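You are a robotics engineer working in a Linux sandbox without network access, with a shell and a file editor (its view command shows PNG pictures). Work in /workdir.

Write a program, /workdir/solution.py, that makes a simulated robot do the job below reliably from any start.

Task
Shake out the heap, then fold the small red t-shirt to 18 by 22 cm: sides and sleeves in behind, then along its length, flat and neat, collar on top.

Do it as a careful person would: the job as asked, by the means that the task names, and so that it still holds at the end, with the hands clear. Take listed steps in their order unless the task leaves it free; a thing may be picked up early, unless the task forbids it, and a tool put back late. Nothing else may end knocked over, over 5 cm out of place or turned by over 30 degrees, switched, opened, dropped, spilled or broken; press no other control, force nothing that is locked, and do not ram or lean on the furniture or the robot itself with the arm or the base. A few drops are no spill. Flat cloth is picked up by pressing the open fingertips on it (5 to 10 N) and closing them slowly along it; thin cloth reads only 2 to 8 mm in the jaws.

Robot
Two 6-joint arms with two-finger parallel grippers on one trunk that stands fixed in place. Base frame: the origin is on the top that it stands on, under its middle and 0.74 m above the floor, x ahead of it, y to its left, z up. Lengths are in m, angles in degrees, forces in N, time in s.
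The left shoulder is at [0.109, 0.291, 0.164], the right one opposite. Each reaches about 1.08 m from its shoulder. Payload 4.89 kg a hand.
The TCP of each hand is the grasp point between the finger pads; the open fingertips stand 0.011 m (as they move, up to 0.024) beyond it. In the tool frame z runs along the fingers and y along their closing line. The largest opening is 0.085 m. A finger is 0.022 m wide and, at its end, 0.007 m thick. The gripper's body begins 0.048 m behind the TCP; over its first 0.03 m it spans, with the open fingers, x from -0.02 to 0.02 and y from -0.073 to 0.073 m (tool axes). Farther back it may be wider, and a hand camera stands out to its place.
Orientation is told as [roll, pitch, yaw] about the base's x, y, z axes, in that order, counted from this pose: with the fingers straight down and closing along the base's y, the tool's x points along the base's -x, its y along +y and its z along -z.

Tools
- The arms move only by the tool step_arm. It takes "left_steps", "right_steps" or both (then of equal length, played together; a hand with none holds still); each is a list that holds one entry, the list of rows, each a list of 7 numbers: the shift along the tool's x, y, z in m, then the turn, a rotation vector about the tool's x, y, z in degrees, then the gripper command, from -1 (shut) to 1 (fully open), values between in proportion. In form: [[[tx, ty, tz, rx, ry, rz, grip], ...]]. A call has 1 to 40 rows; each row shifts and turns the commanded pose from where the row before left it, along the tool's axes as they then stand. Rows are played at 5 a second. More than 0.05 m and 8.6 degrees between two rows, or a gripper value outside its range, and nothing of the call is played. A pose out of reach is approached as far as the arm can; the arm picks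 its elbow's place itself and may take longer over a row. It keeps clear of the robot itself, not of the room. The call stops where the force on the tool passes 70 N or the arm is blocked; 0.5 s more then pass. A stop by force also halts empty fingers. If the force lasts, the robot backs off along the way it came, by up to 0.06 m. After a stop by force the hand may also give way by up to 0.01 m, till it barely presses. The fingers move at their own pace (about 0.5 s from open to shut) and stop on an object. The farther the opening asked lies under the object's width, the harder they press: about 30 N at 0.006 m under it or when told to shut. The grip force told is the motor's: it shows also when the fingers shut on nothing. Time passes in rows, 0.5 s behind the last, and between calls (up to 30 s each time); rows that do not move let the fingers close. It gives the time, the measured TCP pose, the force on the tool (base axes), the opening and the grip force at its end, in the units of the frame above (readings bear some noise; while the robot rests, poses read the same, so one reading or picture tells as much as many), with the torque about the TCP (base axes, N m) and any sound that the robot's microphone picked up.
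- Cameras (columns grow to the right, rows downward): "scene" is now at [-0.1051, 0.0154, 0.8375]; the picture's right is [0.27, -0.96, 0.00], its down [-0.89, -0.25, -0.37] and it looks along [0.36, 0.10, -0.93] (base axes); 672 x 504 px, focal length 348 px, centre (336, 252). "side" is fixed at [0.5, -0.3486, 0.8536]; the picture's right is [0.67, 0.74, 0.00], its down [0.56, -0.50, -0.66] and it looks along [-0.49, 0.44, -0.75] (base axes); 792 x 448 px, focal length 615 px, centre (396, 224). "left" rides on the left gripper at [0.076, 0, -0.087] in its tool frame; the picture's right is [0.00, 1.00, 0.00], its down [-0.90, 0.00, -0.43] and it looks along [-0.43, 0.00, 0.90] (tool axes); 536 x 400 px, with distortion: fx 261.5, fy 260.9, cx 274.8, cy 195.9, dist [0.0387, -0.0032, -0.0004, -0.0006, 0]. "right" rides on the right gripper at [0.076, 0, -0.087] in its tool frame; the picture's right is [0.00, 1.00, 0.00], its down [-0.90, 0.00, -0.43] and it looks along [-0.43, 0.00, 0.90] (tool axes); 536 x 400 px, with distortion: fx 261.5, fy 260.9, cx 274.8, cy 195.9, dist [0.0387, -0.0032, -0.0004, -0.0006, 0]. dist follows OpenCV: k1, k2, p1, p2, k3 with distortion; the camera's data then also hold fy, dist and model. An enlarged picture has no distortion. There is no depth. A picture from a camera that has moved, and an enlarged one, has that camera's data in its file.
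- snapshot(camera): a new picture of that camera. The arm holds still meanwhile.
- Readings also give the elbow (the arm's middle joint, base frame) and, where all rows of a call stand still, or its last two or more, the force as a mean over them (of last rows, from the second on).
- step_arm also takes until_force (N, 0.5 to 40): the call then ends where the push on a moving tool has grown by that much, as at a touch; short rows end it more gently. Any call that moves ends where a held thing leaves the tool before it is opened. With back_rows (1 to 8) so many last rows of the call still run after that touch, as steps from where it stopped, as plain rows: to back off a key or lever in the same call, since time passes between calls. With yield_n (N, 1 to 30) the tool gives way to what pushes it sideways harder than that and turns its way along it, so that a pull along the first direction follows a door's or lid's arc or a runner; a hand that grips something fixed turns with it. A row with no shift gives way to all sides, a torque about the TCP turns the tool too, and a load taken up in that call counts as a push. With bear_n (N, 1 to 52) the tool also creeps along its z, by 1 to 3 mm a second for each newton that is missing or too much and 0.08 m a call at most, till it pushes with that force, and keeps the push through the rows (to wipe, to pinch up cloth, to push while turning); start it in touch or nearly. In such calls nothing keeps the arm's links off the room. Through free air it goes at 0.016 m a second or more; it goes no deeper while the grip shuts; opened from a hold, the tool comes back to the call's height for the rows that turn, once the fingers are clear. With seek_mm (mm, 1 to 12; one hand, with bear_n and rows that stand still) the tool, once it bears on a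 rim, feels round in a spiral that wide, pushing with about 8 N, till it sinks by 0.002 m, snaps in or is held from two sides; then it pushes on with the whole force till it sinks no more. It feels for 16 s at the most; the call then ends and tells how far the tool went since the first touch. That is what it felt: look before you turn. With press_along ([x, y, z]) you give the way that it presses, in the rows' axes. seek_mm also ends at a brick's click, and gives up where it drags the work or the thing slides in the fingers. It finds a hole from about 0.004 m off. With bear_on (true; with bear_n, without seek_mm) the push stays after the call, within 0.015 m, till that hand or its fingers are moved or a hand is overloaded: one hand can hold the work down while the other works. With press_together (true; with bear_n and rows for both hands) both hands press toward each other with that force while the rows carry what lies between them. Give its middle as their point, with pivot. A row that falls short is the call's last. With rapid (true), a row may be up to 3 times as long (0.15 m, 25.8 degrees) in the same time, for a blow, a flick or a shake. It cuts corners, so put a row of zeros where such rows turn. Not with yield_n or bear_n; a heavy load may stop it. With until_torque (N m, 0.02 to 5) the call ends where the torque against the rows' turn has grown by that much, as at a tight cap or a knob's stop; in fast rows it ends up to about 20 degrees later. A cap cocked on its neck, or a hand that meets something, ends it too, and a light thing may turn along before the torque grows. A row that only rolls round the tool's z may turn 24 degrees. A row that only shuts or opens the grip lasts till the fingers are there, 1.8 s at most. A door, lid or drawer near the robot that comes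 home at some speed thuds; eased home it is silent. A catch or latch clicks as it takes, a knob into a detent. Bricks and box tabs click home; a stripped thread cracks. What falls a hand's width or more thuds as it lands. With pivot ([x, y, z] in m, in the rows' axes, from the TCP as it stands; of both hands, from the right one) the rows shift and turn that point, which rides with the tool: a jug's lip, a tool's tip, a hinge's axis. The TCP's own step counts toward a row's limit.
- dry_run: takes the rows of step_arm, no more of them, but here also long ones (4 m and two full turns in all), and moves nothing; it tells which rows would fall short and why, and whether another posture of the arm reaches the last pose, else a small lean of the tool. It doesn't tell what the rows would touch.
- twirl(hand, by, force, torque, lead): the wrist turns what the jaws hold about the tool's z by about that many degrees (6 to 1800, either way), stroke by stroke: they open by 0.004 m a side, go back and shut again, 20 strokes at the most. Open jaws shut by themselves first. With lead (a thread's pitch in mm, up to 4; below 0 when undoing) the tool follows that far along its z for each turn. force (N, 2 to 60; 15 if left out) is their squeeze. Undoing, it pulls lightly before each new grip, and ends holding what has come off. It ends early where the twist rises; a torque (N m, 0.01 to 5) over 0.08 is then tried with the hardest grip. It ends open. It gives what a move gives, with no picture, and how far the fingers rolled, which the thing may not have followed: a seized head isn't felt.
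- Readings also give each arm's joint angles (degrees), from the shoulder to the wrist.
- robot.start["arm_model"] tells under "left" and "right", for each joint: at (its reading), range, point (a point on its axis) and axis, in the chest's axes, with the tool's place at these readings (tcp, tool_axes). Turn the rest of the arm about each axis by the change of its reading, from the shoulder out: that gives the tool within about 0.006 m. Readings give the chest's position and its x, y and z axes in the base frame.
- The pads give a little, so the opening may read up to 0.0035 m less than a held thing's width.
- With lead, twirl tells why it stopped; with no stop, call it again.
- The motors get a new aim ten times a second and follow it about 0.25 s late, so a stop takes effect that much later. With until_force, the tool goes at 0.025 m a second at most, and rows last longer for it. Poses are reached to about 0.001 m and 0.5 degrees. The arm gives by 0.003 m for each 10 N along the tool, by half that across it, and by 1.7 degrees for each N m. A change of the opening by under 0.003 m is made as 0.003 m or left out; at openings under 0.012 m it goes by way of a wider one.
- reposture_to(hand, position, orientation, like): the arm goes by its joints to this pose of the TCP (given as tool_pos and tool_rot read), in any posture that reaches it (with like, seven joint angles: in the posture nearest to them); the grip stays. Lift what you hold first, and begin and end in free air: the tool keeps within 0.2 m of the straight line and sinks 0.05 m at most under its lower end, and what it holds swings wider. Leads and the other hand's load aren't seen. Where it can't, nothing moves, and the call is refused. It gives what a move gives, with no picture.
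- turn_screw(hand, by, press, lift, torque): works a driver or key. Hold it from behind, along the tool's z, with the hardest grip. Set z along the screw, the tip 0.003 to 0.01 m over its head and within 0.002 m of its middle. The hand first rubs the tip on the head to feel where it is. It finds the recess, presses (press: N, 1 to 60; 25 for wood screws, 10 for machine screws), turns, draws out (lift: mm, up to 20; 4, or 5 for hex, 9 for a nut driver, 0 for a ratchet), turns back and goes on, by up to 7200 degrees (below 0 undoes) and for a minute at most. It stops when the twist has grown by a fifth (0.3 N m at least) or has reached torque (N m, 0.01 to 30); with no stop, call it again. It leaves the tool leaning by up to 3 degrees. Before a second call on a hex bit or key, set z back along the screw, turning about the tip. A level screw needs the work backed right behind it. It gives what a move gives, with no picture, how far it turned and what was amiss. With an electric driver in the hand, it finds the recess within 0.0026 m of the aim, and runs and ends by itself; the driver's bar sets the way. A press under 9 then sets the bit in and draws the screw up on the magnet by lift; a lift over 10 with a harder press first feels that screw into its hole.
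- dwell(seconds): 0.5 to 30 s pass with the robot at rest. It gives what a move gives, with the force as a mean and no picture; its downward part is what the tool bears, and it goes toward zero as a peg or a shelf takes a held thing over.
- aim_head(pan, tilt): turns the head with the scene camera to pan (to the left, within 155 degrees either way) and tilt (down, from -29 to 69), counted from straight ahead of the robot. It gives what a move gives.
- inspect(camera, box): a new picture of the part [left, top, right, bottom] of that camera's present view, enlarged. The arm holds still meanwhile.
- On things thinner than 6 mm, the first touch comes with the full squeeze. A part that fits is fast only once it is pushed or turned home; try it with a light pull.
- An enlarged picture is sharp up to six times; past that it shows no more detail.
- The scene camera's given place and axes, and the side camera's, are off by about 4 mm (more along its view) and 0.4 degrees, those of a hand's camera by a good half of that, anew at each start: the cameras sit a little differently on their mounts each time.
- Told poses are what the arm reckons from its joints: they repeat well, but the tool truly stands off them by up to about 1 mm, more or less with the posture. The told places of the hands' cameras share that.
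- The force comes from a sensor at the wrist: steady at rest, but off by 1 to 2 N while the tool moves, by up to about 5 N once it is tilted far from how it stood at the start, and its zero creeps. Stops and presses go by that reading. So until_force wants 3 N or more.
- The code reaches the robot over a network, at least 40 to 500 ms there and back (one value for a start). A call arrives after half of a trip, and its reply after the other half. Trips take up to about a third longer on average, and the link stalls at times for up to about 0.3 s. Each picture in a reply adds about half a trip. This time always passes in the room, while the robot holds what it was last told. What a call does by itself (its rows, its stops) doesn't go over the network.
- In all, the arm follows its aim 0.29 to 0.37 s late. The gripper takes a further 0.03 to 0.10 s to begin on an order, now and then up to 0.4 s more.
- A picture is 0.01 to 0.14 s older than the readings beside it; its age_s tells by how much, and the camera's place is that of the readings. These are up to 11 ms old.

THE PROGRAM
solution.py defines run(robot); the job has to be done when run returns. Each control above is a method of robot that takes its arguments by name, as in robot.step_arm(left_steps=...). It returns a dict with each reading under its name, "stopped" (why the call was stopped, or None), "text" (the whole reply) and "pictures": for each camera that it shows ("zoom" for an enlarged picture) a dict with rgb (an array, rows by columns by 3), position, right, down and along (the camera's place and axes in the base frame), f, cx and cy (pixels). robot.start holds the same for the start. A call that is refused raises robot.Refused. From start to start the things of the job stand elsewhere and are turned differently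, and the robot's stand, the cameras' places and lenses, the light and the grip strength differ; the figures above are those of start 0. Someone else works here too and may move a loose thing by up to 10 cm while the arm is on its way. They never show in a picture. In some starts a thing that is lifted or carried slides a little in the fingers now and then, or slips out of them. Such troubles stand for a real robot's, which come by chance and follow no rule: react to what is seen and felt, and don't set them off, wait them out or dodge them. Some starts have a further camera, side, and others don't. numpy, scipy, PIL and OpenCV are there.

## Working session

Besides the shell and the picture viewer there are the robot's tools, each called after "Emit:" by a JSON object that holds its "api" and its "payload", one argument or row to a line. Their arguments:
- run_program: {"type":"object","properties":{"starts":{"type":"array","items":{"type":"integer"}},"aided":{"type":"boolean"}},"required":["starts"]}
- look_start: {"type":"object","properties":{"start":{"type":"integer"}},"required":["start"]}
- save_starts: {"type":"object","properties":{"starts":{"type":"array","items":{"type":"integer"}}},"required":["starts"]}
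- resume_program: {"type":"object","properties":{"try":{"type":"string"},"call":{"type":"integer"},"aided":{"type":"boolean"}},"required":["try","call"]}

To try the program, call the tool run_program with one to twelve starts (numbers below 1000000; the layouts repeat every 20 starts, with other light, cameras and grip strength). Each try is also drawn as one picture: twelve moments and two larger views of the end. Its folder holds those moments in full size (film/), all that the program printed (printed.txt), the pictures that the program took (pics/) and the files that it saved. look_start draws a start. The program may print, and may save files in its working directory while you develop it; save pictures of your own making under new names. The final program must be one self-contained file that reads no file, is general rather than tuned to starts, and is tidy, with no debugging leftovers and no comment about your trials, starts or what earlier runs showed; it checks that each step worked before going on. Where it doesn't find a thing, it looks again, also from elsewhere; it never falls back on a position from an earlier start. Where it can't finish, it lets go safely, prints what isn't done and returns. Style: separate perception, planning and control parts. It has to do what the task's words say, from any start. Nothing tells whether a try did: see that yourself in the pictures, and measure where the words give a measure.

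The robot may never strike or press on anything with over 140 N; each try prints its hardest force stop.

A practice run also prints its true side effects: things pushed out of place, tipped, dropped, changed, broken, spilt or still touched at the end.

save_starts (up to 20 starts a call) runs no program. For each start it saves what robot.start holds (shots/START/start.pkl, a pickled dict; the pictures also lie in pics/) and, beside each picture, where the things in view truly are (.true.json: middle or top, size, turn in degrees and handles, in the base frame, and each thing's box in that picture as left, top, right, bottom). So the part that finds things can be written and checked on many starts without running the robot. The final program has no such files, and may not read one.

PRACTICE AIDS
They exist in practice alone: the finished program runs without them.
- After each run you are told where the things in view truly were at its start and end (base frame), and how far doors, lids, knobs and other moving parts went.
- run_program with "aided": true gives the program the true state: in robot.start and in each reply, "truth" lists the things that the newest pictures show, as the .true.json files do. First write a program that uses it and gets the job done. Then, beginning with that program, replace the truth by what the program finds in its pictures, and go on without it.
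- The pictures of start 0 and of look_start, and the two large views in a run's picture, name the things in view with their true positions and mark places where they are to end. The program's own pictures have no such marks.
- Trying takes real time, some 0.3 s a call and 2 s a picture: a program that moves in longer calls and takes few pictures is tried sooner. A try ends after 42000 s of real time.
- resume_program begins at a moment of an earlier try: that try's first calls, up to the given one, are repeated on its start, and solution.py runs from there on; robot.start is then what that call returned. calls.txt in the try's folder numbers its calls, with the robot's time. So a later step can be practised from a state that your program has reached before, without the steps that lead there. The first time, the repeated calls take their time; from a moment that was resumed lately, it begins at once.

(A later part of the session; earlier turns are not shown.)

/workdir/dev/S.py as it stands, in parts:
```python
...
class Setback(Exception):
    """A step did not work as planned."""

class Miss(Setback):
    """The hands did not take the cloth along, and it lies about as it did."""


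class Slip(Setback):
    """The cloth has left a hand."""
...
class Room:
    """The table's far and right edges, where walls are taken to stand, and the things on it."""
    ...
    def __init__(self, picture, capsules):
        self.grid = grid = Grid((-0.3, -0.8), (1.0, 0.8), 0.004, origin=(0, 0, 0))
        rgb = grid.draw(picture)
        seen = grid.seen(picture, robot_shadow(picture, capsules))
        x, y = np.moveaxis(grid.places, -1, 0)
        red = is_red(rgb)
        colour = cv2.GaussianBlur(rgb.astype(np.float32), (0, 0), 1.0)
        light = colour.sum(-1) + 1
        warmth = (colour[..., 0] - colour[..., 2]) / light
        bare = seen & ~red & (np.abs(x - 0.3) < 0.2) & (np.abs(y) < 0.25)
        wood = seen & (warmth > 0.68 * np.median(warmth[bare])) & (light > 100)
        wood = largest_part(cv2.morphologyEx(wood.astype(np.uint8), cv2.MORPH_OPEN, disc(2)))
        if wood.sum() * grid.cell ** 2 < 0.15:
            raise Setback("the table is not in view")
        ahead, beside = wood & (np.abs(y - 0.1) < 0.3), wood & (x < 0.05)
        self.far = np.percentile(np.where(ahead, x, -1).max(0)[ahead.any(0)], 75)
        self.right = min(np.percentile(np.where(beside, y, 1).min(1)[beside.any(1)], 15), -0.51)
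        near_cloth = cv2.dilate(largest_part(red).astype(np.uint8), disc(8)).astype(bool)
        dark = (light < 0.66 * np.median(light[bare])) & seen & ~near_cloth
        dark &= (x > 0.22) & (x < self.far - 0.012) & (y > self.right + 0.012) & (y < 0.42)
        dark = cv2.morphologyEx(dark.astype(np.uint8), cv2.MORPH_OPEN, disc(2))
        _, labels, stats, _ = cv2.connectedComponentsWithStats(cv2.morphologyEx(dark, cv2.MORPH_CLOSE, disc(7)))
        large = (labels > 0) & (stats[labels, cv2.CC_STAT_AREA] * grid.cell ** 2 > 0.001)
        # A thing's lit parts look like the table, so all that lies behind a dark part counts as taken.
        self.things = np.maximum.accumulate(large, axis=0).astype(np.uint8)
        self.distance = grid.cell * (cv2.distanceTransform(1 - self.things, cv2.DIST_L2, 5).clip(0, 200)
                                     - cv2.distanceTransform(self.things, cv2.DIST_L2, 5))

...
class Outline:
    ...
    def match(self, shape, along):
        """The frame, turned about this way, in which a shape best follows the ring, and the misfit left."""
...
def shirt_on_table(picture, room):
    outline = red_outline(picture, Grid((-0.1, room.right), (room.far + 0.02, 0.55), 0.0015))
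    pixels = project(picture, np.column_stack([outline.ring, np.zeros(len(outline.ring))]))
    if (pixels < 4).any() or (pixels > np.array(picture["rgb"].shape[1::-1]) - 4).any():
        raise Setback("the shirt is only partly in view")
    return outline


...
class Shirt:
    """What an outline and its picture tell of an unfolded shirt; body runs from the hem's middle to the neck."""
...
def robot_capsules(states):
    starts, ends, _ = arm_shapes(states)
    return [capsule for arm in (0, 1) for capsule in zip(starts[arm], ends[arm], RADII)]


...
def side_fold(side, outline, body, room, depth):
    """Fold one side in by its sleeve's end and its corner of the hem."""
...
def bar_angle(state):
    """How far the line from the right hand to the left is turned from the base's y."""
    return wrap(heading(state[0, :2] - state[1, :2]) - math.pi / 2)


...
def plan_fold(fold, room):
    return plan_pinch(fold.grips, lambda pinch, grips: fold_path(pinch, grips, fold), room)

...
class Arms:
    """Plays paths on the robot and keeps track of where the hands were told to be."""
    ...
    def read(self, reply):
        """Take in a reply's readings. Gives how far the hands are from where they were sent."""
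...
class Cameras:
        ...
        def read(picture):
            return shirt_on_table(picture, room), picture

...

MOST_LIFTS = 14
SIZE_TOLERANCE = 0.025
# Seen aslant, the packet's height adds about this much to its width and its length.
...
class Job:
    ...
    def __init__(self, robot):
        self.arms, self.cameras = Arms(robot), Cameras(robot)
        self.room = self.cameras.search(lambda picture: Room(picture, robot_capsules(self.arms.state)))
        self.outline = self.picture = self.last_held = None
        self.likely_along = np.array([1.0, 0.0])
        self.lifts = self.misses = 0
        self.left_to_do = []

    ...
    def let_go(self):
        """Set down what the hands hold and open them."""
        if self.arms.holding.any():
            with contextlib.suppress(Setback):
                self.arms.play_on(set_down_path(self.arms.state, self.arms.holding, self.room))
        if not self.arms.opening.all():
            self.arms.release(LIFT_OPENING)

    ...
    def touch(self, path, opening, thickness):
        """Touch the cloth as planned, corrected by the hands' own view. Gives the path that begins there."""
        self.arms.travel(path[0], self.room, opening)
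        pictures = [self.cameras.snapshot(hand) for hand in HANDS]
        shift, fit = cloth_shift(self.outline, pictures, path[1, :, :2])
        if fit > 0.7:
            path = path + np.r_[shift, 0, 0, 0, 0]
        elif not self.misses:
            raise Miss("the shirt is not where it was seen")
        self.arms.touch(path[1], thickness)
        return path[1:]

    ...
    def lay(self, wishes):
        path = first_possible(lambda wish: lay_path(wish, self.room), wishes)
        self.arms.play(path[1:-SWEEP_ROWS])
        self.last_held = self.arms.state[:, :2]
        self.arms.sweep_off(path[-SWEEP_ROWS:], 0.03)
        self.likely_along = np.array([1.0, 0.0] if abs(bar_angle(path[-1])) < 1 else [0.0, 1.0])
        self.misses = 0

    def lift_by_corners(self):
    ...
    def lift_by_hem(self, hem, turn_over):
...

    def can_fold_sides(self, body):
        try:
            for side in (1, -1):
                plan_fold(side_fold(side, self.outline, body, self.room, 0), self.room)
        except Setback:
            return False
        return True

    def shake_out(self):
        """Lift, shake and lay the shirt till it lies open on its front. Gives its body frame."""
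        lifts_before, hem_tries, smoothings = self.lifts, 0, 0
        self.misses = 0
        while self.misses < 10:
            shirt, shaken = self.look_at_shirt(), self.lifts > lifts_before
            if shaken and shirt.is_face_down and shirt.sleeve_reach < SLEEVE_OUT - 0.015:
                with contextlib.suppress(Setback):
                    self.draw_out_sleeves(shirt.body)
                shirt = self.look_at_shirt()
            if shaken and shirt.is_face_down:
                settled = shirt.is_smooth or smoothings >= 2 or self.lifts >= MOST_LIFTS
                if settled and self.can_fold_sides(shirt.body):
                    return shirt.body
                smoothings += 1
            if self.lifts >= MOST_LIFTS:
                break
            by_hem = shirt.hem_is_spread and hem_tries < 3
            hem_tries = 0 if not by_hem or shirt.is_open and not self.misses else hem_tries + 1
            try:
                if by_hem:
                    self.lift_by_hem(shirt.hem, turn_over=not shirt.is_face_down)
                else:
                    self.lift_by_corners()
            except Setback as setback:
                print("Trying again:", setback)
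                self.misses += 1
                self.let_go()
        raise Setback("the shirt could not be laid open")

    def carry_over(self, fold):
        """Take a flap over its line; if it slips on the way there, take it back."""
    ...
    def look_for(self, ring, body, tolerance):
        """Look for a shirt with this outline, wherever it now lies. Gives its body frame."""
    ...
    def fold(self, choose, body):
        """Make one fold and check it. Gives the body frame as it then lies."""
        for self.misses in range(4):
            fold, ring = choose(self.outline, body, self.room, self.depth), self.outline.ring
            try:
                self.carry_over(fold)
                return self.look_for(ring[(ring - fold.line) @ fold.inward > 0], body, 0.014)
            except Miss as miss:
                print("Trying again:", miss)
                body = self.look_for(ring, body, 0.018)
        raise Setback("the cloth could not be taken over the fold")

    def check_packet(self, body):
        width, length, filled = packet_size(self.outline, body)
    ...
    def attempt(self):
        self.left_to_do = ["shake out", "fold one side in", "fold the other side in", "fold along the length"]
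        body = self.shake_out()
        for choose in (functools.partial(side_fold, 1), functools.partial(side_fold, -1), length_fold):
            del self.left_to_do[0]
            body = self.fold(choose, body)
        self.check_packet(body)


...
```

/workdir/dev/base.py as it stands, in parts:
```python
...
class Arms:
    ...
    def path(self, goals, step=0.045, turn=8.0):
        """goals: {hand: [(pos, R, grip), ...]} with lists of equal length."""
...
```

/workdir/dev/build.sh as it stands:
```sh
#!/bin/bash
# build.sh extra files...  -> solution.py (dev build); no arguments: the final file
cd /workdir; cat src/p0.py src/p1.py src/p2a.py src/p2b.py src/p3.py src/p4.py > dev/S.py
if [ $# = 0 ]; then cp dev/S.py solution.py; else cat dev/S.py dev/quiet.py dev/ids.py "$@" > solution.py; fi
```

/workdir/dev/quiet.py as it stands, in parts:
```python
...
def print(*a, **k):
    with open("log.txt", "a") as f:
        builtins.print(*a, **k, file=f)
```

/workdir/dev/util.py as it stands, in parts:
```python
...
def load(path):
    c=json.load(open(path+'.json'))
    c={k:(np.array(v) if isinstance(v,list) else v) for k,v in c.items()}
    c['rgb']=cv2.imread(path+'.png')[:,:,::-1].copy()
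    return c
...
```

```bash
cd /workdir; for s in 49 50 52 55; do echo "=== $s"; grep -E "^(shirt|Trying|Setback|Not done|FORCED|REPINCH|hanging|packet|The shirt)" runs/023_start$s/log.txt | cut -c1-130; done
```

```text
=== 49
shirt     [0.18  0.005] [0.757 0.654] len 0.152 area 0.0294 [[0.007, 0.087], [0.007, 0.087]]
FORCED DROP
Trying again: what was held has left the tool
shirt     [ 0.232 -0.004] [0.894 0.447] len 0.171 area 0.0334 [[0.001, 0.078], [0.001, 0.078]]
hanging_length (np.float64(0.175), 'span', np.float64(0.313)) cpu 0.0
shirt     [0.594 0.048] [-0.999  0.045] len 0.232 area 0.0481 [[0.2, 0.012], [0.201, -0.068]]
hanging_length (np.float64(0.388), 'span', np.float64(0.282)) cpu 0.0
shirt hem    [ 0.336 -0.162] [0.098 0.995] len 0.429 area 0.1005 [[0.269, 0.188], [0.407, -0.114]]
hanging_length (np.float64(0.444), 'span', np.float64(0.288)) cpu 0.0
shirt hem    [ 0.336 -0.198] [0.115 0.993] len 0.425 area 0.1085 [[0.392, 0.136], [0.27, -0.197]]
hanging_length (np.float64(0.397), 'span', np.float64(0.286)) cpu 0.0
shirt hem open down smooth [ 0.183 -0.045] [0.99  0.141] len 0.424 area 0.1283 [[0.305, 0.231], [0.267, -0.203]]
shirt hem open down smooth [ 0.19  -0.052] [0.986 0.166] len 0.421 area 0.1306 [[0.317, 0.238], [0.265, -0.211]]
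Setback: the hands cannot reach the places to pinch
shirt     [ 0.352 -0.113] [-0.02  1.  ] len 0.215 area 0.0735 [[0.2, -0.145], [0.2, -0.233]]
hanging_length (np.float64(0.229), 'span', np.float64(0.451)) cpu 0.0
shirt     [0.372 0.048] [ 0.899 -0.439] len 0.262 area 0.0702 [[0.2, 0.007], [0.258, -0.151]]
hanging_length (np.float64(0.284), 'span', np.float64(0.392)) cpu 0.0
shirt     [ 0.396 -0.132] [0.223 0.975] len 0.421 area 0.1096 [[0.326, 0.201], [0.315, -0.131]]
hanging_length (np.float64(0.246), 'span', np.float64(0.524)) cpu 0.0
shirt     [ 0.414 -0.096] [0.222 0.975] len 0.437 area 0.0892 [[0.209, 0.153], [0.419, -0.041]]
hanging_length (np.float64(0.307), 'span', np.float64(0.494)) cpu 0.0
shirt hem    [0.25  0.042] [ 0.992 -0.124] len 0.320 area 0.1062 [[0.29, 0.252], [0.313, -0.235]]
Setback: the shirt could not be laid open
Not done: shake out, fold one side in, fold the other side in, fold along the length
=== 50
shirt     [0.245 0.014] [0.714 0.7  ] len 0.181 area 0.0326 [[0.038, 0.113], [0.038, 0.113]]
hanging_length (np.float64(0.288), 'span', np.float64(0.495)) cpu 0.0
shirt hem    [0.269 0.031] [0.994 0.112] len 0.316 area 0.1084 [[0.307, 0.239], [0.259, -0.257]]
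hanging_length (np.float64(0.401), 'span', np.float64(0.312)) cpu 0.0
shirt hem open down smooth [ 0.363 -0.2  ] [0.006 1.   ] len 0.438 area 0.1439 [[0.337, 0.241], [0.339, -0.206]]
shirt hem open down smooth [ 0.364 -0.199] [0.01 1.  ] len 0.437 area 0.1458 [[0.324, 0.244], [0.32, -0.236]]
REPINCH [False  True] [0.0033 0.    ]
FORCED DROP
Setback: what was held has left the tool
shirt     [0.457 0.081] [-0.971 -0.241] len 0.240 area 0.0773 [[0.236, 0.225], [0.2, 0.045]]
hanging_length (np.float64(0.154), 'span', np.float64(0.471)) cpu 0.0
shirt     [0.577 0.01 ] [-0.98  -0.199] len 0.216 area 0.0591 [[0.201, 0.076], [0.201, 0.038]]
hanging_length (np.float64(0.213), 'span', np.float64(0.429)) cpu 0.0
shirt     [0.576 0.   ] [-0.998 -0.067] len 0.265 area 0.0649 [[0.201, 0.117], [0.201, -0.014]]
hanging_length (np.float64(0.371), 'span', np.float64(0.26)) cpu 0.0
shirt hem    [0.296 0.221] [ 0.395 -0.919] len 0.449 area 0.1100 [[0.431, 0.049], [0.338, -0.222]]
hanging_length (np.float64(0.421), 'span', np.float64(0.331)) cpu 0.0
shirt hem    [0.274 0.195] [ 0.549 -0.836] len 0.437 area 0.1366 [[0.318, 0.207], [0.292, -0.261]]
hanging_length (np.float64(0.39), 'span', np.float64(0.303)) cpu 0.0
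shirt hem    [ 0.36  -0.206] [-0.099  0.995] len 0.433 area 0.1387 [[0.347, 0.197], [0.333, -0.236]]
hanging_length (np.float64(0.421), 'span', np.float64(0.314)) cpu 0.0
shirt hem open  smooth [ 0.371 -0.208] [0.099 0.995] len 0.433 area 0.1398 [[0.35, 0.191], [0.285, -0.215]]
hanging_length (np.float64(0.297), 'span', np.float64(0.465)) cpu 0.0
shirt     [ 0.391 -0.143] [0.457 0.889] len 0.431 area 0.0968 [[0.317, 0.221], [0.201, -0.085]]
Setback: the shirt could not be laid open
Not done: shake out, fold one side in, fold the other side in, fold along the length
=== 52
shirt     [0.194 0.011] [0.707 0.707] len 0.176 area 0.0317 [[0.008, 0.079], [0.008, 0.079]]
hanging_length (np.float64(0.288), 'span', np.float64(0.488)) cpu 0.0
shirt hem    [0.273 0.015] [0.977 0.214] len 0.332 area 0.1022 [[0.33, 0.199], [0.221, -0.287]]
hanging_length (np.float64(0.413), 'span', np.float64(0.315)) cpu 0.0
shirt hem open down smooth [ 0.361 -0.2  ] [0.026 1.   ] len 0.440 area 0.1449 [[0.329, 0.241], [0.331, -0.219]]
shirt hem open down smooth [ 0.36  -0.199] [0.029 1.   ] len 0.437 area 0.1462 [[0.324, 0.244], [0.32, -0.237]]
FORCED DROP
Trying again: the cloth has slipped
packet_size [0.2495, 0.2304, 0.9143] cpu 0.0
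Setback: the packet measures 23.5 by 22.5 cm and fills 91% of that
shirt     [0.403 0.025] [ 0.176 -0.984] len 0.237 area 0.0526 [[0.231, 0.065], [0.2, -0.113]]
hanging_length (np.float64(0.17), 'span', np.float64(0.328)) cpu 0.0
shirt     [0.456 0.05 ] [ 0.964 -0.268] len 0.152 area 0.0372 [[-0.046, -0.027], [-0.046, -0.027]]
hanging_length (np.float64(0.29), 'span', np.float64(0.191)) cpu 0.0
shirt     [ 0.473 -0.09 ] [-0.132  0.991] len 0.270 area 0.0710 [[0.205, 0.1], [0.2, -0.168]]
hanging_length (np.float64(0.223), 'span', np.float64(0.456)) cpu 0.0
shirt hem    [0.368 0.169] [ 0.834 -0.552] len 0.348 area 0.0704 [[0.201, 0.036], [0.337, -0.156]]
hanging_length (np.float64(0.384), 'span', np.float64(0.315)) cpu 0.0
shirt     [0.302 0.19 ] [ 0.425 -0.905] len 0.429 area 0.1287 [[0.318, 0.157], [0.309, -0.249]]
hanging_length (np.float64(0.288), 'span', np.float64(0.517)) cpu 0.0
shirt     [0.395 0.181] [ 0.313 -0.95 ] len 0.447 area 0.0924 [[0.4, 0.045], [0.209, -0.156]]
hanging_length (np.float64(0.276), 'span', np.float64(0.436)) cpu 0.0
shirt     [ 0.414 -0.188] [0.141 0.99 ] len 0.459 area 0.0905 [[0.375, 0.08], [0.431, -0.106]]
hanging_length (np.float64(0.425), 'span', np.float64(0.367)) cpu 0.0
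shirt hem open down smooth [0.432 0.252] [-0.211 -0.977] len 0.423 area 0.1336 [[0.338, 0.218], [0.257, -0.188]]
shirt hem open down smooth [0.423 0.254] [-0.197 -0.98 ] len 0.423 area 0.1349 [[0.33, 0.218], [0.266, -0.214]]
Setback: the shirt could not be laid open
Not done: shake out, fold one side in, fold the other side in, fold along the length
=== 55
shirt     [0.201 0.019] [0.698 0.716] len 0.175 area 0.0314 [[0.039, 0.11], [0.039, 0.11]]
hanging_length (np.float64(0.279), 'span', np.float64(0.493)) cpu 0.0
shirt hem    [0.287 0.023] [0.967 0.253] len 0.334 area 0.1025 [[0.33, 0.201], [0.211, -0.282]]
hanging_length (np.float64(0.403), 'span', np.float64(0.317)) cpu 0.0
FORCED DROP
Trying again: what was held has left the tool
shirt     [0.512 0.151] [-0.792  0.61 ] len 0.181 area 0.0496 [[0.092, 0.187], [0.092, 0.187]]
hanging_length (np.float64(0.232), 'span', np.float64(0.474)) cpu 0.0
shirt     [0.386 0.08 ] [ 0.831 -0.556] len 0.321 area 0.0749 [[0.201, 0.031], [0.311, -0.124]]
hanging_length (np.float64(0.394), 'span', np.float64(0.354)) cpu 0.0
shirt hem open down smooth [ 0.583 -0.027] [-0.969  0.246] len 0.416 area 0.1326 [[0.333, 0.235], [0.28, -0.243]]
packet_size [0.1964, 0.2283, 0.8943] cpu 0.0
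The shirt is folded to 18.1 by 22.3 cm
```

```bash
cd /workdir; python dev/stage.py 023 49,50,52,55 "shirt" all 10 0.003 "(0.03,0.68,-0.3,0.45)"
```

```text
(no output)
```

View /workdir/dev/v.jpg

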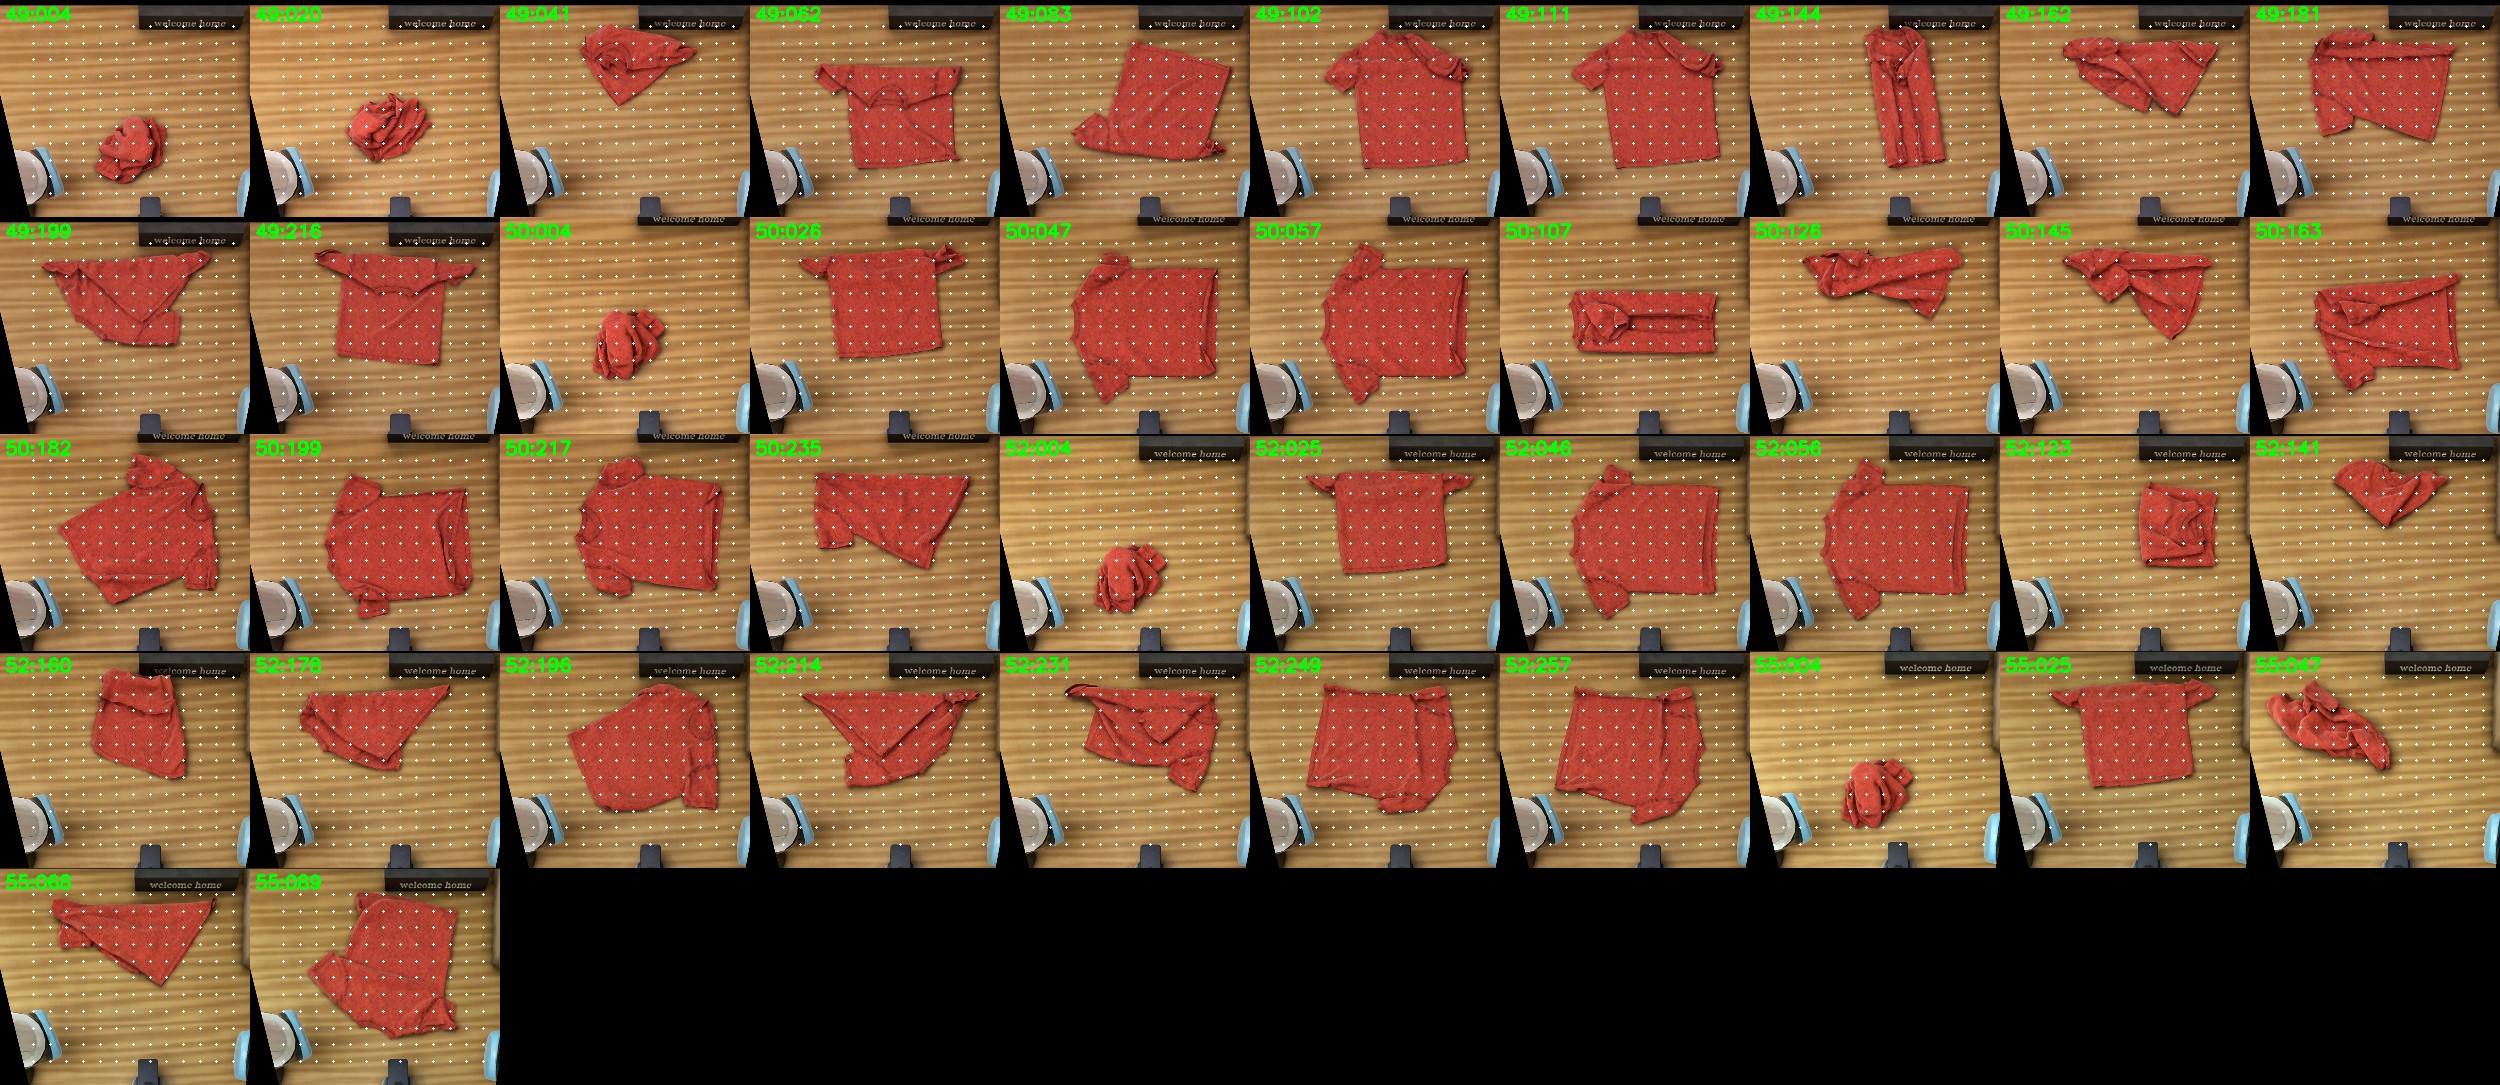

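```bash
cd /workdir; grep -vE "^      |DBG|TRUTH" runs/023_start52/log.txt | sed -n '/^#56 /,/^#125 /p' | cut -c1-200; grep -c inspect runs/023_start52/log.txt; python dev/stage.py 023 52 "#\d+ inspect" 5,6,7,8,9,10 6 0.0015 "(0.03,0.68,-0.3,0.35)"
```

```text
#56 step_arm 13 {} real 43 clock 125.7 
#57 inspect  {'camera': 'scene', 'box': [212, 203, 433, 372]} real 2 clock None 
look_for misfit 0.0048 moved [-0.003  0.003] turn -1.0 edges [90, 90, 89, 88, 86] [159, 158, 157, 155, 226] along [-0.006 -0.002  0.427  0.437]
plan_pinch ([[0.5881, 0.1086], [0.4981, -0.1927]], [[0.0, 0.0, -93.0], [0.0, 0.0, -93.0]], 'end', [[0.363, 0.119, 0.018], [0.425, -0.189, 0.011]], [[0.335, 0.12], [0.397, -0.188]], 'lean', np.float64(
#58 step_arm 29 {} real 21 clock 132.8 
#59 snapshot  {'camera': 'left'} real 2 clock None 
#60 snapshot  {'camera': 'right'} real 2 clock None 
cloth_shift ([-0.009, 0.004], 0.928) cpu 0.0
#61 step_arm 3 {} real 5 clock 134.5 
#62 step_arm 6 {'until_force': 4} real 62 clock 136.5 stopped in row 6 (left hand): the force on the tool changed by as much as was asked; the commanded pose now lies on the row's line, as far along a
#63 step_arm 6 {'bear_n': 6} real 136 clock 139.2 
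#64 step_arm 1 {} real 45 clock 140.1 
#65 step_arm 4 {} real 60 clock 141.6 
FORCED DROP
#66 step_arm 8 {} real 81 clock 144.3 
#67 step_arm 7 {} real 80 clock 146.5 
#68 step_arm 2 {} real 37 clock 147.8 
#69 step_arm 5 {} real 38 clock 149.5 
Trying again: the cloth has slipped
#70 step_arm 14 {} real 16 clock 153.0 
#71 inspect  {'camera': 'scene', 'box': [212, 203, 433, 372]} real 2 clock None 
look_for misfit 0.0166 moved [-0.003 -0.009] turn 3.7 edges [83, 82, 78, 73, 67] [145, 152, 159, 163, 170] along [-0.006 -0.004  0.428  0.441]
plan_pinch ([[0.509, 0.1581], [0.4949, -0.1871]], [[0.0, 0.0, -89.0], [0.0, 0.0, -89.0]], 'end', [[0.442, 0.157, 0.018], [0.47, -0.188, 0.011]], [[0.414, 0.156], [0.442, -0.188]], 'lean', np.float64(0
#72 step_arm 9 {} real 9 clock 156.1 
#73 snapshot  {'camera': 'left'} real 2 clock None 
#74 snapshot  {'camera': 'right'} real 1 clock None 
cloth_shift ([-0.006, 0.004], 0.9) cpu 0.0
#75 step_arm 3 {} real 4 clock 157.7 
#76 step_arm 6 {'until_force': 4} real 40 clock 159.8 stopped in row 6 (right hand): the force on the tool changed by as much as was asked; the commanded pose now lies on the row's line, as far along 
#77 step_arm 6 {'bear_n': 6} real 120 clock 162.7 
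#78 step_arm 1 {} real 45 clock 163.6 
#79 step_arm 3 {} real 58 clock 164.9 
#80 step_arm 7 {} real 86 clock 167.0 
#81 step_arm 2 {} real 45 clock 168.3 
#82 step_arm 5 {} real 68 clock 170.1 
#83 step_arm 12 {} real 63 clock 173.2 
#84 inspect  {'camera': 'scene', 'box': [212, 203, 433, 372]} real 2 clock None 
look_for misfit 0.0092 moved [ 0.001 -0.017] turn 0.6 edges [94, 92, 88, 80, 72] [107, 122, 129, 121, 110] along [-0.013 -0.002  0.428  0.441]
plan_pinch ([[0.319, 0.2086], [0.4553, 0.2007]], [[0.0, -5.0, 2.0], [0.0, 5.0, 2.0]], 'end', [[0.328, -0.121, 0.02], [0.464, -0.105, 0.02]], [[0.33, -0.181], [0.466, -0.165]], 'lean', np.float64(11.0)
#85 step_arm 16 {} real 18 clock 178.3 
#86 snapshot  {'camera': 'left'} real 2 clock None 
#87 snapshot  {'camera': 'right'} real 1 clock None 
cloth_shift ([-0.007, 0.002], 0.959) cpu 0.0
#88 step_arm 3 {} real 9 clock 179.9 
#89 step_arm 6 {'until_force': 4} real 58 clock 182.0 stopped in row 6 (right hand): the force on the tool changed by as much as was asked; the commanded pose now lies on the row's line, as far along 
#90 step_arm 6 {'bear_n': 6} real 388 clock 189.3 
#91 step_arm 1 {} real 46 clock 190.2 
#92 step_arm 6 {} real 88 clock 192.1 
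#93 step_arm 12 {} real 133 clock 195.2 
#94 step_arm 2 {} real 74 clock 196.5 
#95 step_arm 5 {} real 71 clock 198.4 
#96 step_arm 20 {} real 40 clock 203.1 
#97 inspect  {'camera': 'scene', 'box': [212, 203, 433, 372]} real 3 clock None 
look_for misfit 0.0106 moved [ 0.003 -0.004] turn -1.4 edges [103, 104, 101] [121, 130, 140] along [0.003 0.007 0.234 0.235]
packet_size [0.2495, 0.2304, 0.9143] cpu 0.0
Setback: the packet measures 23.5 by 22.5 cm and fills 91% of that
#98 step_arm 3 {} real 5 clock 204.7 
#99 step_arm 3 {} real 5 clock 206.0 
#100 inspect  {'camera': 'scene', 'box': [212, 203, 433, 372]} real 2 clock None 
shirt     [0.403 0.025] [ 0.176 -0.984] len 0.237 area 0.0526 [[0.231, 0.065], [0.2, -0.113]]
plan_pinch ([[0.5093, 0.0078], [0.2973, -0.18]], [[0.0, -6.0, 58.0], [0.0, 1.0, 49.0]], 'end', [[0.438, 0.144, 0.373], [0.364, -0.129, 0.373]], [[0.4, 0.192], [0.4, -0.092]], 'lean', np.float64(6.0)) 
#101 step_arm 14 {} real 16 clock 210.0 
#102 snapshot  {'camera': 'left'} real 2 clock None 
#103 snapshot  {'camera': 'right'} real 2 clock None 
cloth_shift ([-0.006, 0.005], 0.953) cpu 0.0
#104 step_arm 3 {} real 19 clock 211.7 
#105 step_arm 6 {'until_force': 4} real 84 clock 213.7 stopped in row 6 (left hand): the force on the tool changed by as much as was asked; the commanded pose now lies on the row's line, as far along 
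#106 step_arm 6 {'bear_n': 6} real 151 clock 216.6 
#107 step_arm 1 {} real 55 clock 217.5 
#108 step_arm 18 {} real 238 clock 221.8 
#109 step_arm 26 {'until_force': 3} real 109 clock 224.0 stopped in row 8 (right hand): the force on the tool changed by as much as was asked; the commanded pose now lies on the row's line, as far alo
#110 step_arm 10 {'rapid': True} real 132 clock 226.8 
#111 inspect  {'camera': 'scene', 'box': [154, 120, 466, 261]} real 6 clock None 
hanging_length (np.float64(0.17), 'span', np.float64(0.328)) cpu 0.0
lay_path ([[0.53, 0.204, 0.007], [0.53, -0.124, 0.007]], [[0.0, 0.0, 107.0], [-17.0, 2.0, 98.0]], 'ymax', np.float64(0.054), 'lean', np.float64(25.0)) cpu 0.0
#112 step_arm 22 {} real 239 clock 232.3 
#113 step_arm 2 {} real 56 clock 233.6 
#114 step_arm 5 {} real 82 clock 235.4 
#115 step_arm 12 {} real 42 clock 238.5 
#116 inspect  {'camera': 'scene', 'box': [212, 203, 433, 372]} real 2 clock None 
shirt     [0.456 0.05 ] [ 0.964 -0.268] len 0.152 area 0.0372 [[-0.046, -0.027], [-0.046, -0.027]]
plan_pinch ([[0.5445, 0.1834], [0.4189, 0.0388]], [[0.0, 0.0, -83.0], [0.0, 0.0, -8.0]], 'end', [[0.453, 0.164, 0.352], [0.405, -0.021, 0.352]], [[0.4, 0.146], [0.4, -0.046]], 'lean', np.float64(0.0))
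#117 step_arm 28 {} real 23 clock 245.5 
#118 snapshot  {'camera': 'left'} real 2 clock None 
#119 snapshot  {'camera': 'right'} real 1 clock None 
cloth_shift ([-0.009, 0.004], 0.817) cpu 0.0
#120 step_arm 3 {} real 19 clock 247.1 
#121 step_arm 6 {'until_force': 4} real 90 clock 249.1 stopped in row 6 (right hand): the force on the tool changed by as much as was asked; the commanded pose now lies on the row's line, as far along
#122 step_arm 6 {'bear_n': 6} real 436 clock 256.4 
#123 step_arm 1 {} real 50 clock 257.3 
#124 step_arm 16 {} real 178 clock 261.3 
#125 step_arm 35 {'until_force': 3} real 55 clock 262.6 stopped in row 3 (left hand): the force on the tool changed by as much as was asked; the commanded pose now lies on the row's line, as far along
26
```

View /workdir/dev/v.jpg

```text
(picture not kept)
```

```bash
cd /workdir; cp -r src src_old_023; python - <<'E'
import re
def sub(f,a,b):
    s=open(f).read(); assert s.count(a)==1,(f,a,s.count(a)); open(f,'w').write(s.replace(a,b))
sub('src/p0.py','''class Miss(Setback):
    """The hands did not take the cloth along, and it lies about as it did."""


''','')
f='src/p4.py'
s=open(f).read().replace('raise Miss(','raise Setback('); open(f,'w').write(s)
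sub(f,'''    def can_fold_sides(self, body):
        try:
            for side in (1, -1):
                plan_fold(side_fold(side, self.outline, body, self.room, 0), self.room)
''','''    def can_fold(self, body):
        try:
            for _, choose in FOLDS:
                plan_fold(choose(self.outline, body, self.room, 0), self.room)
''')
sub(f,'''                settled = shirt.is_smooth or smoothings >= 2 or self.lifts >= MOST_LIFTS
                if settled and self.can_fold_sides(shirt.body):
''','''                lies_well = shirt.is_smooth and shirt.body.along @ LENGTHWISE > 0.97
                if (lies_well or smoothings >= 2 or self.lifts >= MOST_LIFTS) and self.can_fold(shirt.body):
''')
sub(f,'''            by_hem = shirt.hem_is_spread and hem_tries < 3
            hem_tries = 0 if not by_hem or shirt.is_open and not self.misses else hem_tries + 1
            try:
                if by_hem:
                    self.lift_by_hem(shirt.hem, turn_over=not shirt.is_face_down)
                else:
                    self.lift_by_corners()
''','''            if shirt.is_open and not self.misses:
                hem_tries = 0
            try:
                if shirt.hem_is_spread and hem_tries < 3:
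                    hem_tries += 1
                    self.lift_by_hem(shirt.hem, turn_over=not shirt.is_face_down)
                else:
                    hem_tries = 0
                    self.lift_by_corners()
''')
sub(f,'''                self.carry_over(fold)
                return self.look_for(ring[(ring - fold.line) @ fold.inward > 0], body, 0.014)
            except Miss as miss:
                print("Trying again:", miss)
                body = self.look_for(ring, body, 0.018)
''','''                self.carry_over(fold)
            except Setback as setback:
                print("Trying again:", setback)
                self.let_go()
                body = self.look_for(ring, body, 0.018)
            else:
                return self.look_for(ring[(ring - fold.line) @ fold.inward > 0], body, 0.014)
''')
sub(f,'''        self.left_to_do = ["shake out", "fold one side in", "fold the other side in", "fold along the length"]
        body = self.shake_out()
        for choose in (functools.partial(side_fold, 1), functools.partial(side_fold, -1), length_fold):
''','''        self.left_to_do = ["shake out"] + [name for name, _ in FOLDS]
        body = self.shake_out()
        for _, choose in FOLDS:
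''')
sub(f,'''MOST_LIFTS = 14
''','''FOLDS = (("fold one side in", functools.partial(side_fold, 1)),
         ("fold the other side in", functools.partial(side_fold, -1)),
         ("fold along the length", length_fold))
CROSSWISE, LENGTHWISE = np.eye(2)
MOST_LIFTS = 14
''')
sub(f,'self.likely_along = np.array([1.0, 0.0])\n','self.likely_along = CROSSWISE\n')
sub(f,'np.array([1.0, 0.0] if abs(bar_angle(path[-1])) < 1 else [0.0, 1.0])','CROSSWISE if abs(bar_angle(path[-1])) < 1 else LENGTHWISE')
E
grep -n "Miss\|can_fold" dev/*.py | grep -v "^dev/S.py" | head; cat dev/log.py; cat dev/mk.sh; grep -hE "^shirt hem open down" runs/022_start*/log.txt runs/018_start*/log.txt | awk '{print}' | cut -c1-75 | sort | uniq | head -60
```

```text
# dev: logging around the real functions
def _wrap(name, show):
    f = globals()[name]
    def g(*a, **k):
        t = time.process_time(); r = f(*a, **k); print(name, show(r, *a), "cpu %.1f" % (time.process_time() - t)); return r
    globals()[name] = g
_wrap("cloth_shift", lambda r, *a: (r[0].round(4).tolist(), round(float(r[1]), 3)))
_wrap("plan_pinch", lambda r, *a: (r[1, :, :2].round(4).tolist(), np.degrees(r[1, :, 3:]).round().tolist(), "end", r[-min(6, len(r)), :, :3].round(3).tolist(), r[-1, :, :2].round(3).tolist(), "lean", np.degrees(np.abs(r[:, :, 3:5]).max()).round()))
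_wrap("lay_path", lambda r, w, *a: (r[-6, :, :3].round(3).tolist(), np.degrees(r[-6, :, 3:]).round().tolist(), "ymax", w[:, :, 1].mean(1).max().round(3), "lean", np.degrees(np.abs(r[:, :, 3:5]).max()).round()))
_wrap("hanging_length", lambda r, p, st: (round(r, 3), "span", hand_span(st).round(3)))
_wrap("front_seam", lambda r, *a: round(float(r), 4))
_wrap("packet_size", lambda r, *a: np.round(r, 4).tolist())
_Shirt = Shirt
class Shirt(_Shirt):
    def __init__(s, o, pic, al):
        _Shirt.__init__(s, o, pic, al)
        print("shirt", "hem" * int(s.hem_is_spread), "open" * int(s.is_open), "down" * int(s.is_face_down), "smooth" * int(s.is_smooth), s.body.origin.round(3), s.body.along.round(3),
              "len %.3f area %.4f" % (s.body.measure(o.ring)[0].max(), o.area), [np.round(s.body.measure(sleeve_end(o, s.body, k).place), 3).tolist() for k in (1, -1)])
_look_for = Job.look_for
def look_for(s, ring, body, tol):
    try:
        return _look_for(s, ring, body, tol)
    finally:
        b, m = s.outline.match(np.column_stack(body.measure(np.vstack([ring, ring[:1]]))), body.along)
        E = lambda k: [round(1000 * s.outline.edge(b, k * b.left, b.place(a, 0))) for a in (0.03, 0.1, 0.17, 0.25, 0.33) if a < b.measure(s.outline.ring)[0].max() - 0.02]
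        print("look_for misfit %.4f" % m, "moved", np.round(body.measure(b.origin), 3), "turn %.1f" % math.degrees(heading(b.along) - heading(body.along)), "edges", E(1), E(-1), "along", np.percentile(b.measure(s.outline.ring)[0], [0, 5, 95, 100]).round(3))
Job.look_for = look_for
_run = run
def run(robot):
    i = IDS.get(tuple(robot.start["left_tool_pos"]))
    if "variant" in globals(): variant(i)
    _run(Tap(robot))
#!/bin/bash
# mk.sh "starts face0" "starts face1" [pattern]
export OMP_NUM_THREADS=1; P=${3:-'Trying\|Setback\|folded\|FAILED\|Not done'}
(cd /tmp/m0; rm -f log.txt; FACE=0 python3 /workdir/dev/mock1.py $1; grep "$P" log.txt) > /tmp/o0 2>&1 &
(cd /tmp/m1; rm -f log.txt; FACE=1 python3 /workdir/dev/mock1.py $2; grep "$P" log.txt) > /tmp/o1 2>&1; wait; cat /tmp/o0 /tmp/o1 | cut -c1-260
shirt hem open down  [ 0.275 -0.193] [-0.063  0.998] len 0.404 area 0.1342 
shirt hem open down smooth [ 0.275 -0.216] [0.016 1.   ] len 0.432 area 0.1
shirt hem open down smooth [ 0.284 -0.209] [-0.049  0.999] len 0.429 area 0
shirt hem open down smooth [ 0.286 -0.205] [-0.063  0.998] len 0.411 area 0
shirt hem open down smooth [ 0.286 -0.21 ] [0.005 1.   ] len 0.428 area 0.1
shirt hem open down smooth [ 0.291 -0.204] [-0.128  0.992] len 0.421 area 0
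shirt hem open down smooth [ 0.292 -0.192] [-0.008  1.   ] len 0.437 area 0
shirt hem open down smooth [ 0.292 -0.192] [-0.06   0.998] len 0.429 area 0
shirt hem open down smooth [ 0.296 -0.191] [-0.03  1.  ] len 0.438 area 0.1
shirt hem open down smooth [ 0.301 -0.187] [-0.044  0.999] len 0.432 area 0
shirt hem open down smooth [ 0.311 -0.221] [-0.061  0.998] len 0.432 area 0
shirt hem open down smooth [ 0.313 -0.219] [-0.064  0.998] len 0.430 area 0
shirt hem open down smooth [ 0.319 -0.215] [-0.041  0.999] len 0.437 area 0
shirt hem open down smooth [ 0.337 -0.187] [-0.028  1.   ] len 0.440 area 0
shirt hem open down smooth [ 0.337 -0.196] [-0.055  0.999] len 0.444 area 0
shirt hem open down smooth [ 0.339 -0.195] [-0.012  1.   ] len 0.432 area 0
shirt hem open down smooth [ 0.339 -0.196] [-0.035  0.999] len 0.438 area 0
shirt hem open down smooth [ 0.341 -0.193] [-0.024  1.   ] len 0.440 area 0
shirt hem open down smooth [ 0.343 -0.2  ] [-0.014  1.   ] len 0.435 area 0
shirt hem open down smooth [ 0.343 -0.2  ] [-0.019  1.   ] len 0.430 area 0
shirt hem open down smooth [ 0.345 -0.191] [-0.067  0.998] len 0.437 area 0
shirt hem open down smooth [ 0.345 -0.198] [-0.007  1.   ] len 0.435 area 0
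shirt hem open down smooth [ 0.345 -0.198] [-0.008  1.   ] len 0.437 area 0
shirt hem open down smooth [ 0.345 -0.209] [0.015 1.   ] len 0.437 area 0.1
shirt hem open down smooth [ 0.345 -0.209] [0.017 1.   ] len 0.437 area 0.1
shirt hem open down smooth [ 0.346 -0.207] [-0.063  0.998] len 0.437 area 0
shirt hem open down smooth [ 0.35  -0.208] [-0.05   0.999] len 0.435 area 0
shirt hem open down smooth [ 0.352 -0.18 ] [-0.06   0.998] len 0.434 area 0
shirt hem open down smooth [ 0.353 -0.186] [-0.039  0.999] len 0.430 area 0
shirt hem open down smooth [ 0.353 -0.201] [0.039 0.999] len 0.440 area 0.1
shirt hem open down smooth [ 0.357 -0.194] [-0.053  0.999] len 0.440 area 0
shirt hem open down smooth [ 0.357 -0.199] [0.008 1.   ] len 0.441 area 0.1
shirt hem open down smooth [ 0.359 -0.196] [-0.027  1.   ] len 0.438 area 0
shirt hem open down smooth [ 0.36  -0.196] [-0.069  0.998] len 0.428 area 0
shirt hem open down smooth [ 0.363 -0.203] [-0.068  0.998] len 0.431 area 0
shirt hem open down smooth [ 0.365 -0.201] [0. 1.] len 0.442 area 0.1443 [[
shirt hem open down smooth [ 0.366 -0.196] [-0.077  0.997] len 0.427 area 0
shirt hem open down smooth [ 0.366 -0.205] [-0.021  1.   ] len 0.434 area 0
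shirt hem open down smooth [ 0.367 -0.2  ] [-0.046  0.999] len 0.438 area 0
shirt hem open down smooth [ 0.369 -0.192] [-0.055  0.998] len 0.443 area 0
shirt hem open down smooth [ 0.369 -0.199] [0.004 1.   ] len 0.438 area 0.1
shirt hem open down smooth [ 0.37  -0.194] [-0.017  1.   ] len 0.433 area 0
```

```bash
cd /workdir; dev/build.sh; sed -n 1,40p dev/util.py; ls runs/022_start32/pics | head -12; ls runs/018_start20/pics | head -5; ls shots | head -70 | tr '\n' ' '
```

```text
import json, cv2, numpy as np
def load(path):
    c=json.load(open(path+'.json'))
    c={k:(np.array(v) if isinstance(v,list) else v) for k,v in c.items()}
    c['rgb']=cv2.imread(path+'.png')[:,:,::-1].copy()
    return c
def project(cam,P):
    d=np.asarray(P,float)-cam['position']; z=d@cam['along']
    x=(d@cam['right'])/z; y=(d@cam['down'])/z
    if 'dist' in cam:
        k1,k2,p1,p2,k3=cam['dist']; r2=x*x+y*y; s=1+k1*r2+k2*r2*r2+k3*r2**3
        x,y=x*s+2*p1*x*y+p2*(r2+2*x*x), y*s+p1*(r2+2*y*y)+2*p2*x*y
    return np.stack([cam['cx']+cam['f']*x,cam['cy']+cam.get('fy',cam['f'])*y],-1)
def top(cam,x0,x1,y0,y1,res=0.001,z=0):
    xs=np.arange(x1,x0,-res); ys=np.arange(y1,y0,-res)
    X,Y=np.meshgrid(xs,ys,indexing='ij')
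    uv=project(cam,np.stack([X,Y,np.full_like(X,z)],-1)).astype(np.float32)
    return cv2.remap(cam['rgb'][:,:,::-1].copy(),uv[...,0],uv[...,1],cv2.INTER_LINEAR)
def grid(ims,cols,size=None):
    size=size or (ims[0].shape[1],ims[0].shape[0])
    out=[]
    for i in ims:
        s=min(size[0]/i.shape[1],size[1]/i.shape[0])
        j=cv2.resize(i,None,fx=s,fy=s,interpolation=cv2.INTER_AREA)
        k=np.zeros((size[1],size[0],3),np.uint8); k[:j.shape[0],:j.shape[1]]=j[:size[1],:size[0]]
        out.append(k)
    while len(out)%cols: out.append(np.zeros_like(out[0]))
    return np.vstack([np.hstack(out[i:i+cols]) for i in range(0,len(out),cols)])
000_left.json
000_left.png
000_right.json
000_right.png
000_scene.json
000_scene.png
000_side.json
000_side.png
002_scene.json
002_scene.png
004_zoom.json
004_zoom.png
0 1 10 11 12 13 14 15 16 17 18 19 2 20 21 22 23 24 25 26 27 28 29 3 30 31 32 33 34 35 36 37 38 39 4 40 41 42 43 44 45 46 47 48 49 5 50 51 52 53 54 55 56 57 58 59 6 7 8 9 ls: cannot access 'runs/018_start20/pics': No such file or directory
```

```bash
cd /workdir; cat > dev/canfold.py <<'E'
import sys,glob,re,pickle,time; sys.path.insert(0,'/workdir/dev')
from S import *; import util
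class R: pass
for run in sys.argv[1].split(','):
  for d in sorted(glob.glob(f'/workdir/runs/{run}_start*')):
    s=int(d.split('start')[-1]); fs=sorted(glob.glob(d+'/pics/*zoom.png')); n=-1; hit=None
    for l in open(d+'/log.txt'):
        if re.match(r'#\d+ inspect',l): n+=1
        if l.startswith('shirt'): last=n
        if l.startswith('look_for') and hit is None: hit=last
    if hit is None: continue
    r=R(); r.start=pickle.load(open(f'/workdir/shots/{s}/start.pkl','rb')); a=Arms(r)
    room=Room(util.load(d+'/pics/002_scene'),robot_capsules(a.state))
    p=util.load(fs[hit][:-4]); o=shirt_on_table(p,room); sh=Shirt(o,p,LENGTHWISE); out=[]
    for _,c in FOLDS:
        t=time.process_time()
        try: plan_fold(c(o,sh.body,room,0),room); out.append('ok')
        except Setback as e: out.append('NO')
        out.append('%.1f'%(time.process_time()-t))
    print(run,s,sh.is_smooth,sh.is_face_down,sh.body.along.round(2),'far %.3f'%room.far,out)
E
OMP_NUM_THREADS=1 python dev/canfold.py 022,023; nproc
```

```text
022 32 True True [0.02 1.  ] far 0.672 ['ok', '0.1', 'ok', '0.0', 'ok', '1.1']
022 33 True True [-0.06  1.  ] far 0.640 ['ok', '0.1', 'ok', '0.0', 'ok', '1.1']
022 34 True True [0. 1.] far 0.604 ['ok', '0.3', 'ok', '0.0', 'ok', '1.0']
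022 35 True True [0.04 1.  ] far 0.676 ['ok', '0.1', 'ok', '0.0', 'ok', '1.1']
022 36 True True [-0.07  1.  ] far 0.672 ['ok', '0.1', 'ok', '0.0', 'ok', '1.1']
022 37 True True [-0.06  1.  ] far 0.660 ['ok', '0.1', 'ok', '0.0', 'ok', '0.8']
022 38 True True [-0.08  1.  ] far 0.668 ['ok', '0.1', 'ok', '0.0', 'ok', '0.9']
022 39 True True [-0.06  1.  ] far 0.616 ['ok', '0.1', 'ok', '0.0', 'ok', '0.7']
022 40 True True [-0.06  1.  ] far 0.624 ['ok', '0.3', 'ok', '0.0', 'ok', '0.9']
022 41 True True [-0.07  1.  ] far 0.672 ['ok', '0.1', 'ok', '0.0', 'ok', '0.9']
022 42 True True [-0.02  1.  ] far 0.664 ['ok', '0.1', 'ok', '0.0', 'ok', '0.9']
022 43 True True [-0.04  1.  ] far 0.664 ['ok', '0.1', 'ok', '0.0', 'ok', '0.7']
023 44 True True [-0.07  1.  ] far 0.672 ['ok', '0.1', 'ok', '0.0', 'ok', '0.8']
023 45 True True [0.01 1.  ] far 0.660 ['ok', '0.1', 'ok', '0.0', 'ok', '0.7']
023 46 True True [0.06 1.  ] far 0.612 ['ok', '0.4', 'ok', '0.0', 'ok', '0.7']
023 47 True True [-0.01  1.  ] far 0.676 ['ok', '0.1', 'ok', '0.0', 'ok', '1.1']
023 48 True True [-0.01  1.  ] far 0.632 ['ok', '0.2', 'ok', '0.0', 'ok', '1.2']
023 49 True True [0.99 0.17] far 0.668 ['ok', '0.7', 'ok', '0.5', 'NO', '0.7']
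023 50 True True [0.01 1.  ] far 0.732 ['ok', '0.1', 'ok', '0.0', 'ok', '1.1']
023 51 True True [-0.02  1.  ] far 0.664 ['ok', '0.1', 'ok', '0.0', 'ok', '1.1']
023 52 True True [0.03 1.  ] far 0.676 ['ok', '0.1', 'ok', '0.1', 'ok', '1.1']
023 53 True True [-0.03  1.  ] far 0.628 ['ok', '0.4', 'ok', '0.0', 'ok', '1.2']
023 54 True True [-0.08  1.  ] far 0.624 ['ok', '0.0', 'ok', '0.0', 'ok', '1.1']
023 55 True True [-0.97  0.25] far 0.684 ['ok', '0.8', 'ok', '0.3', 'ok', '0.2']
2
```

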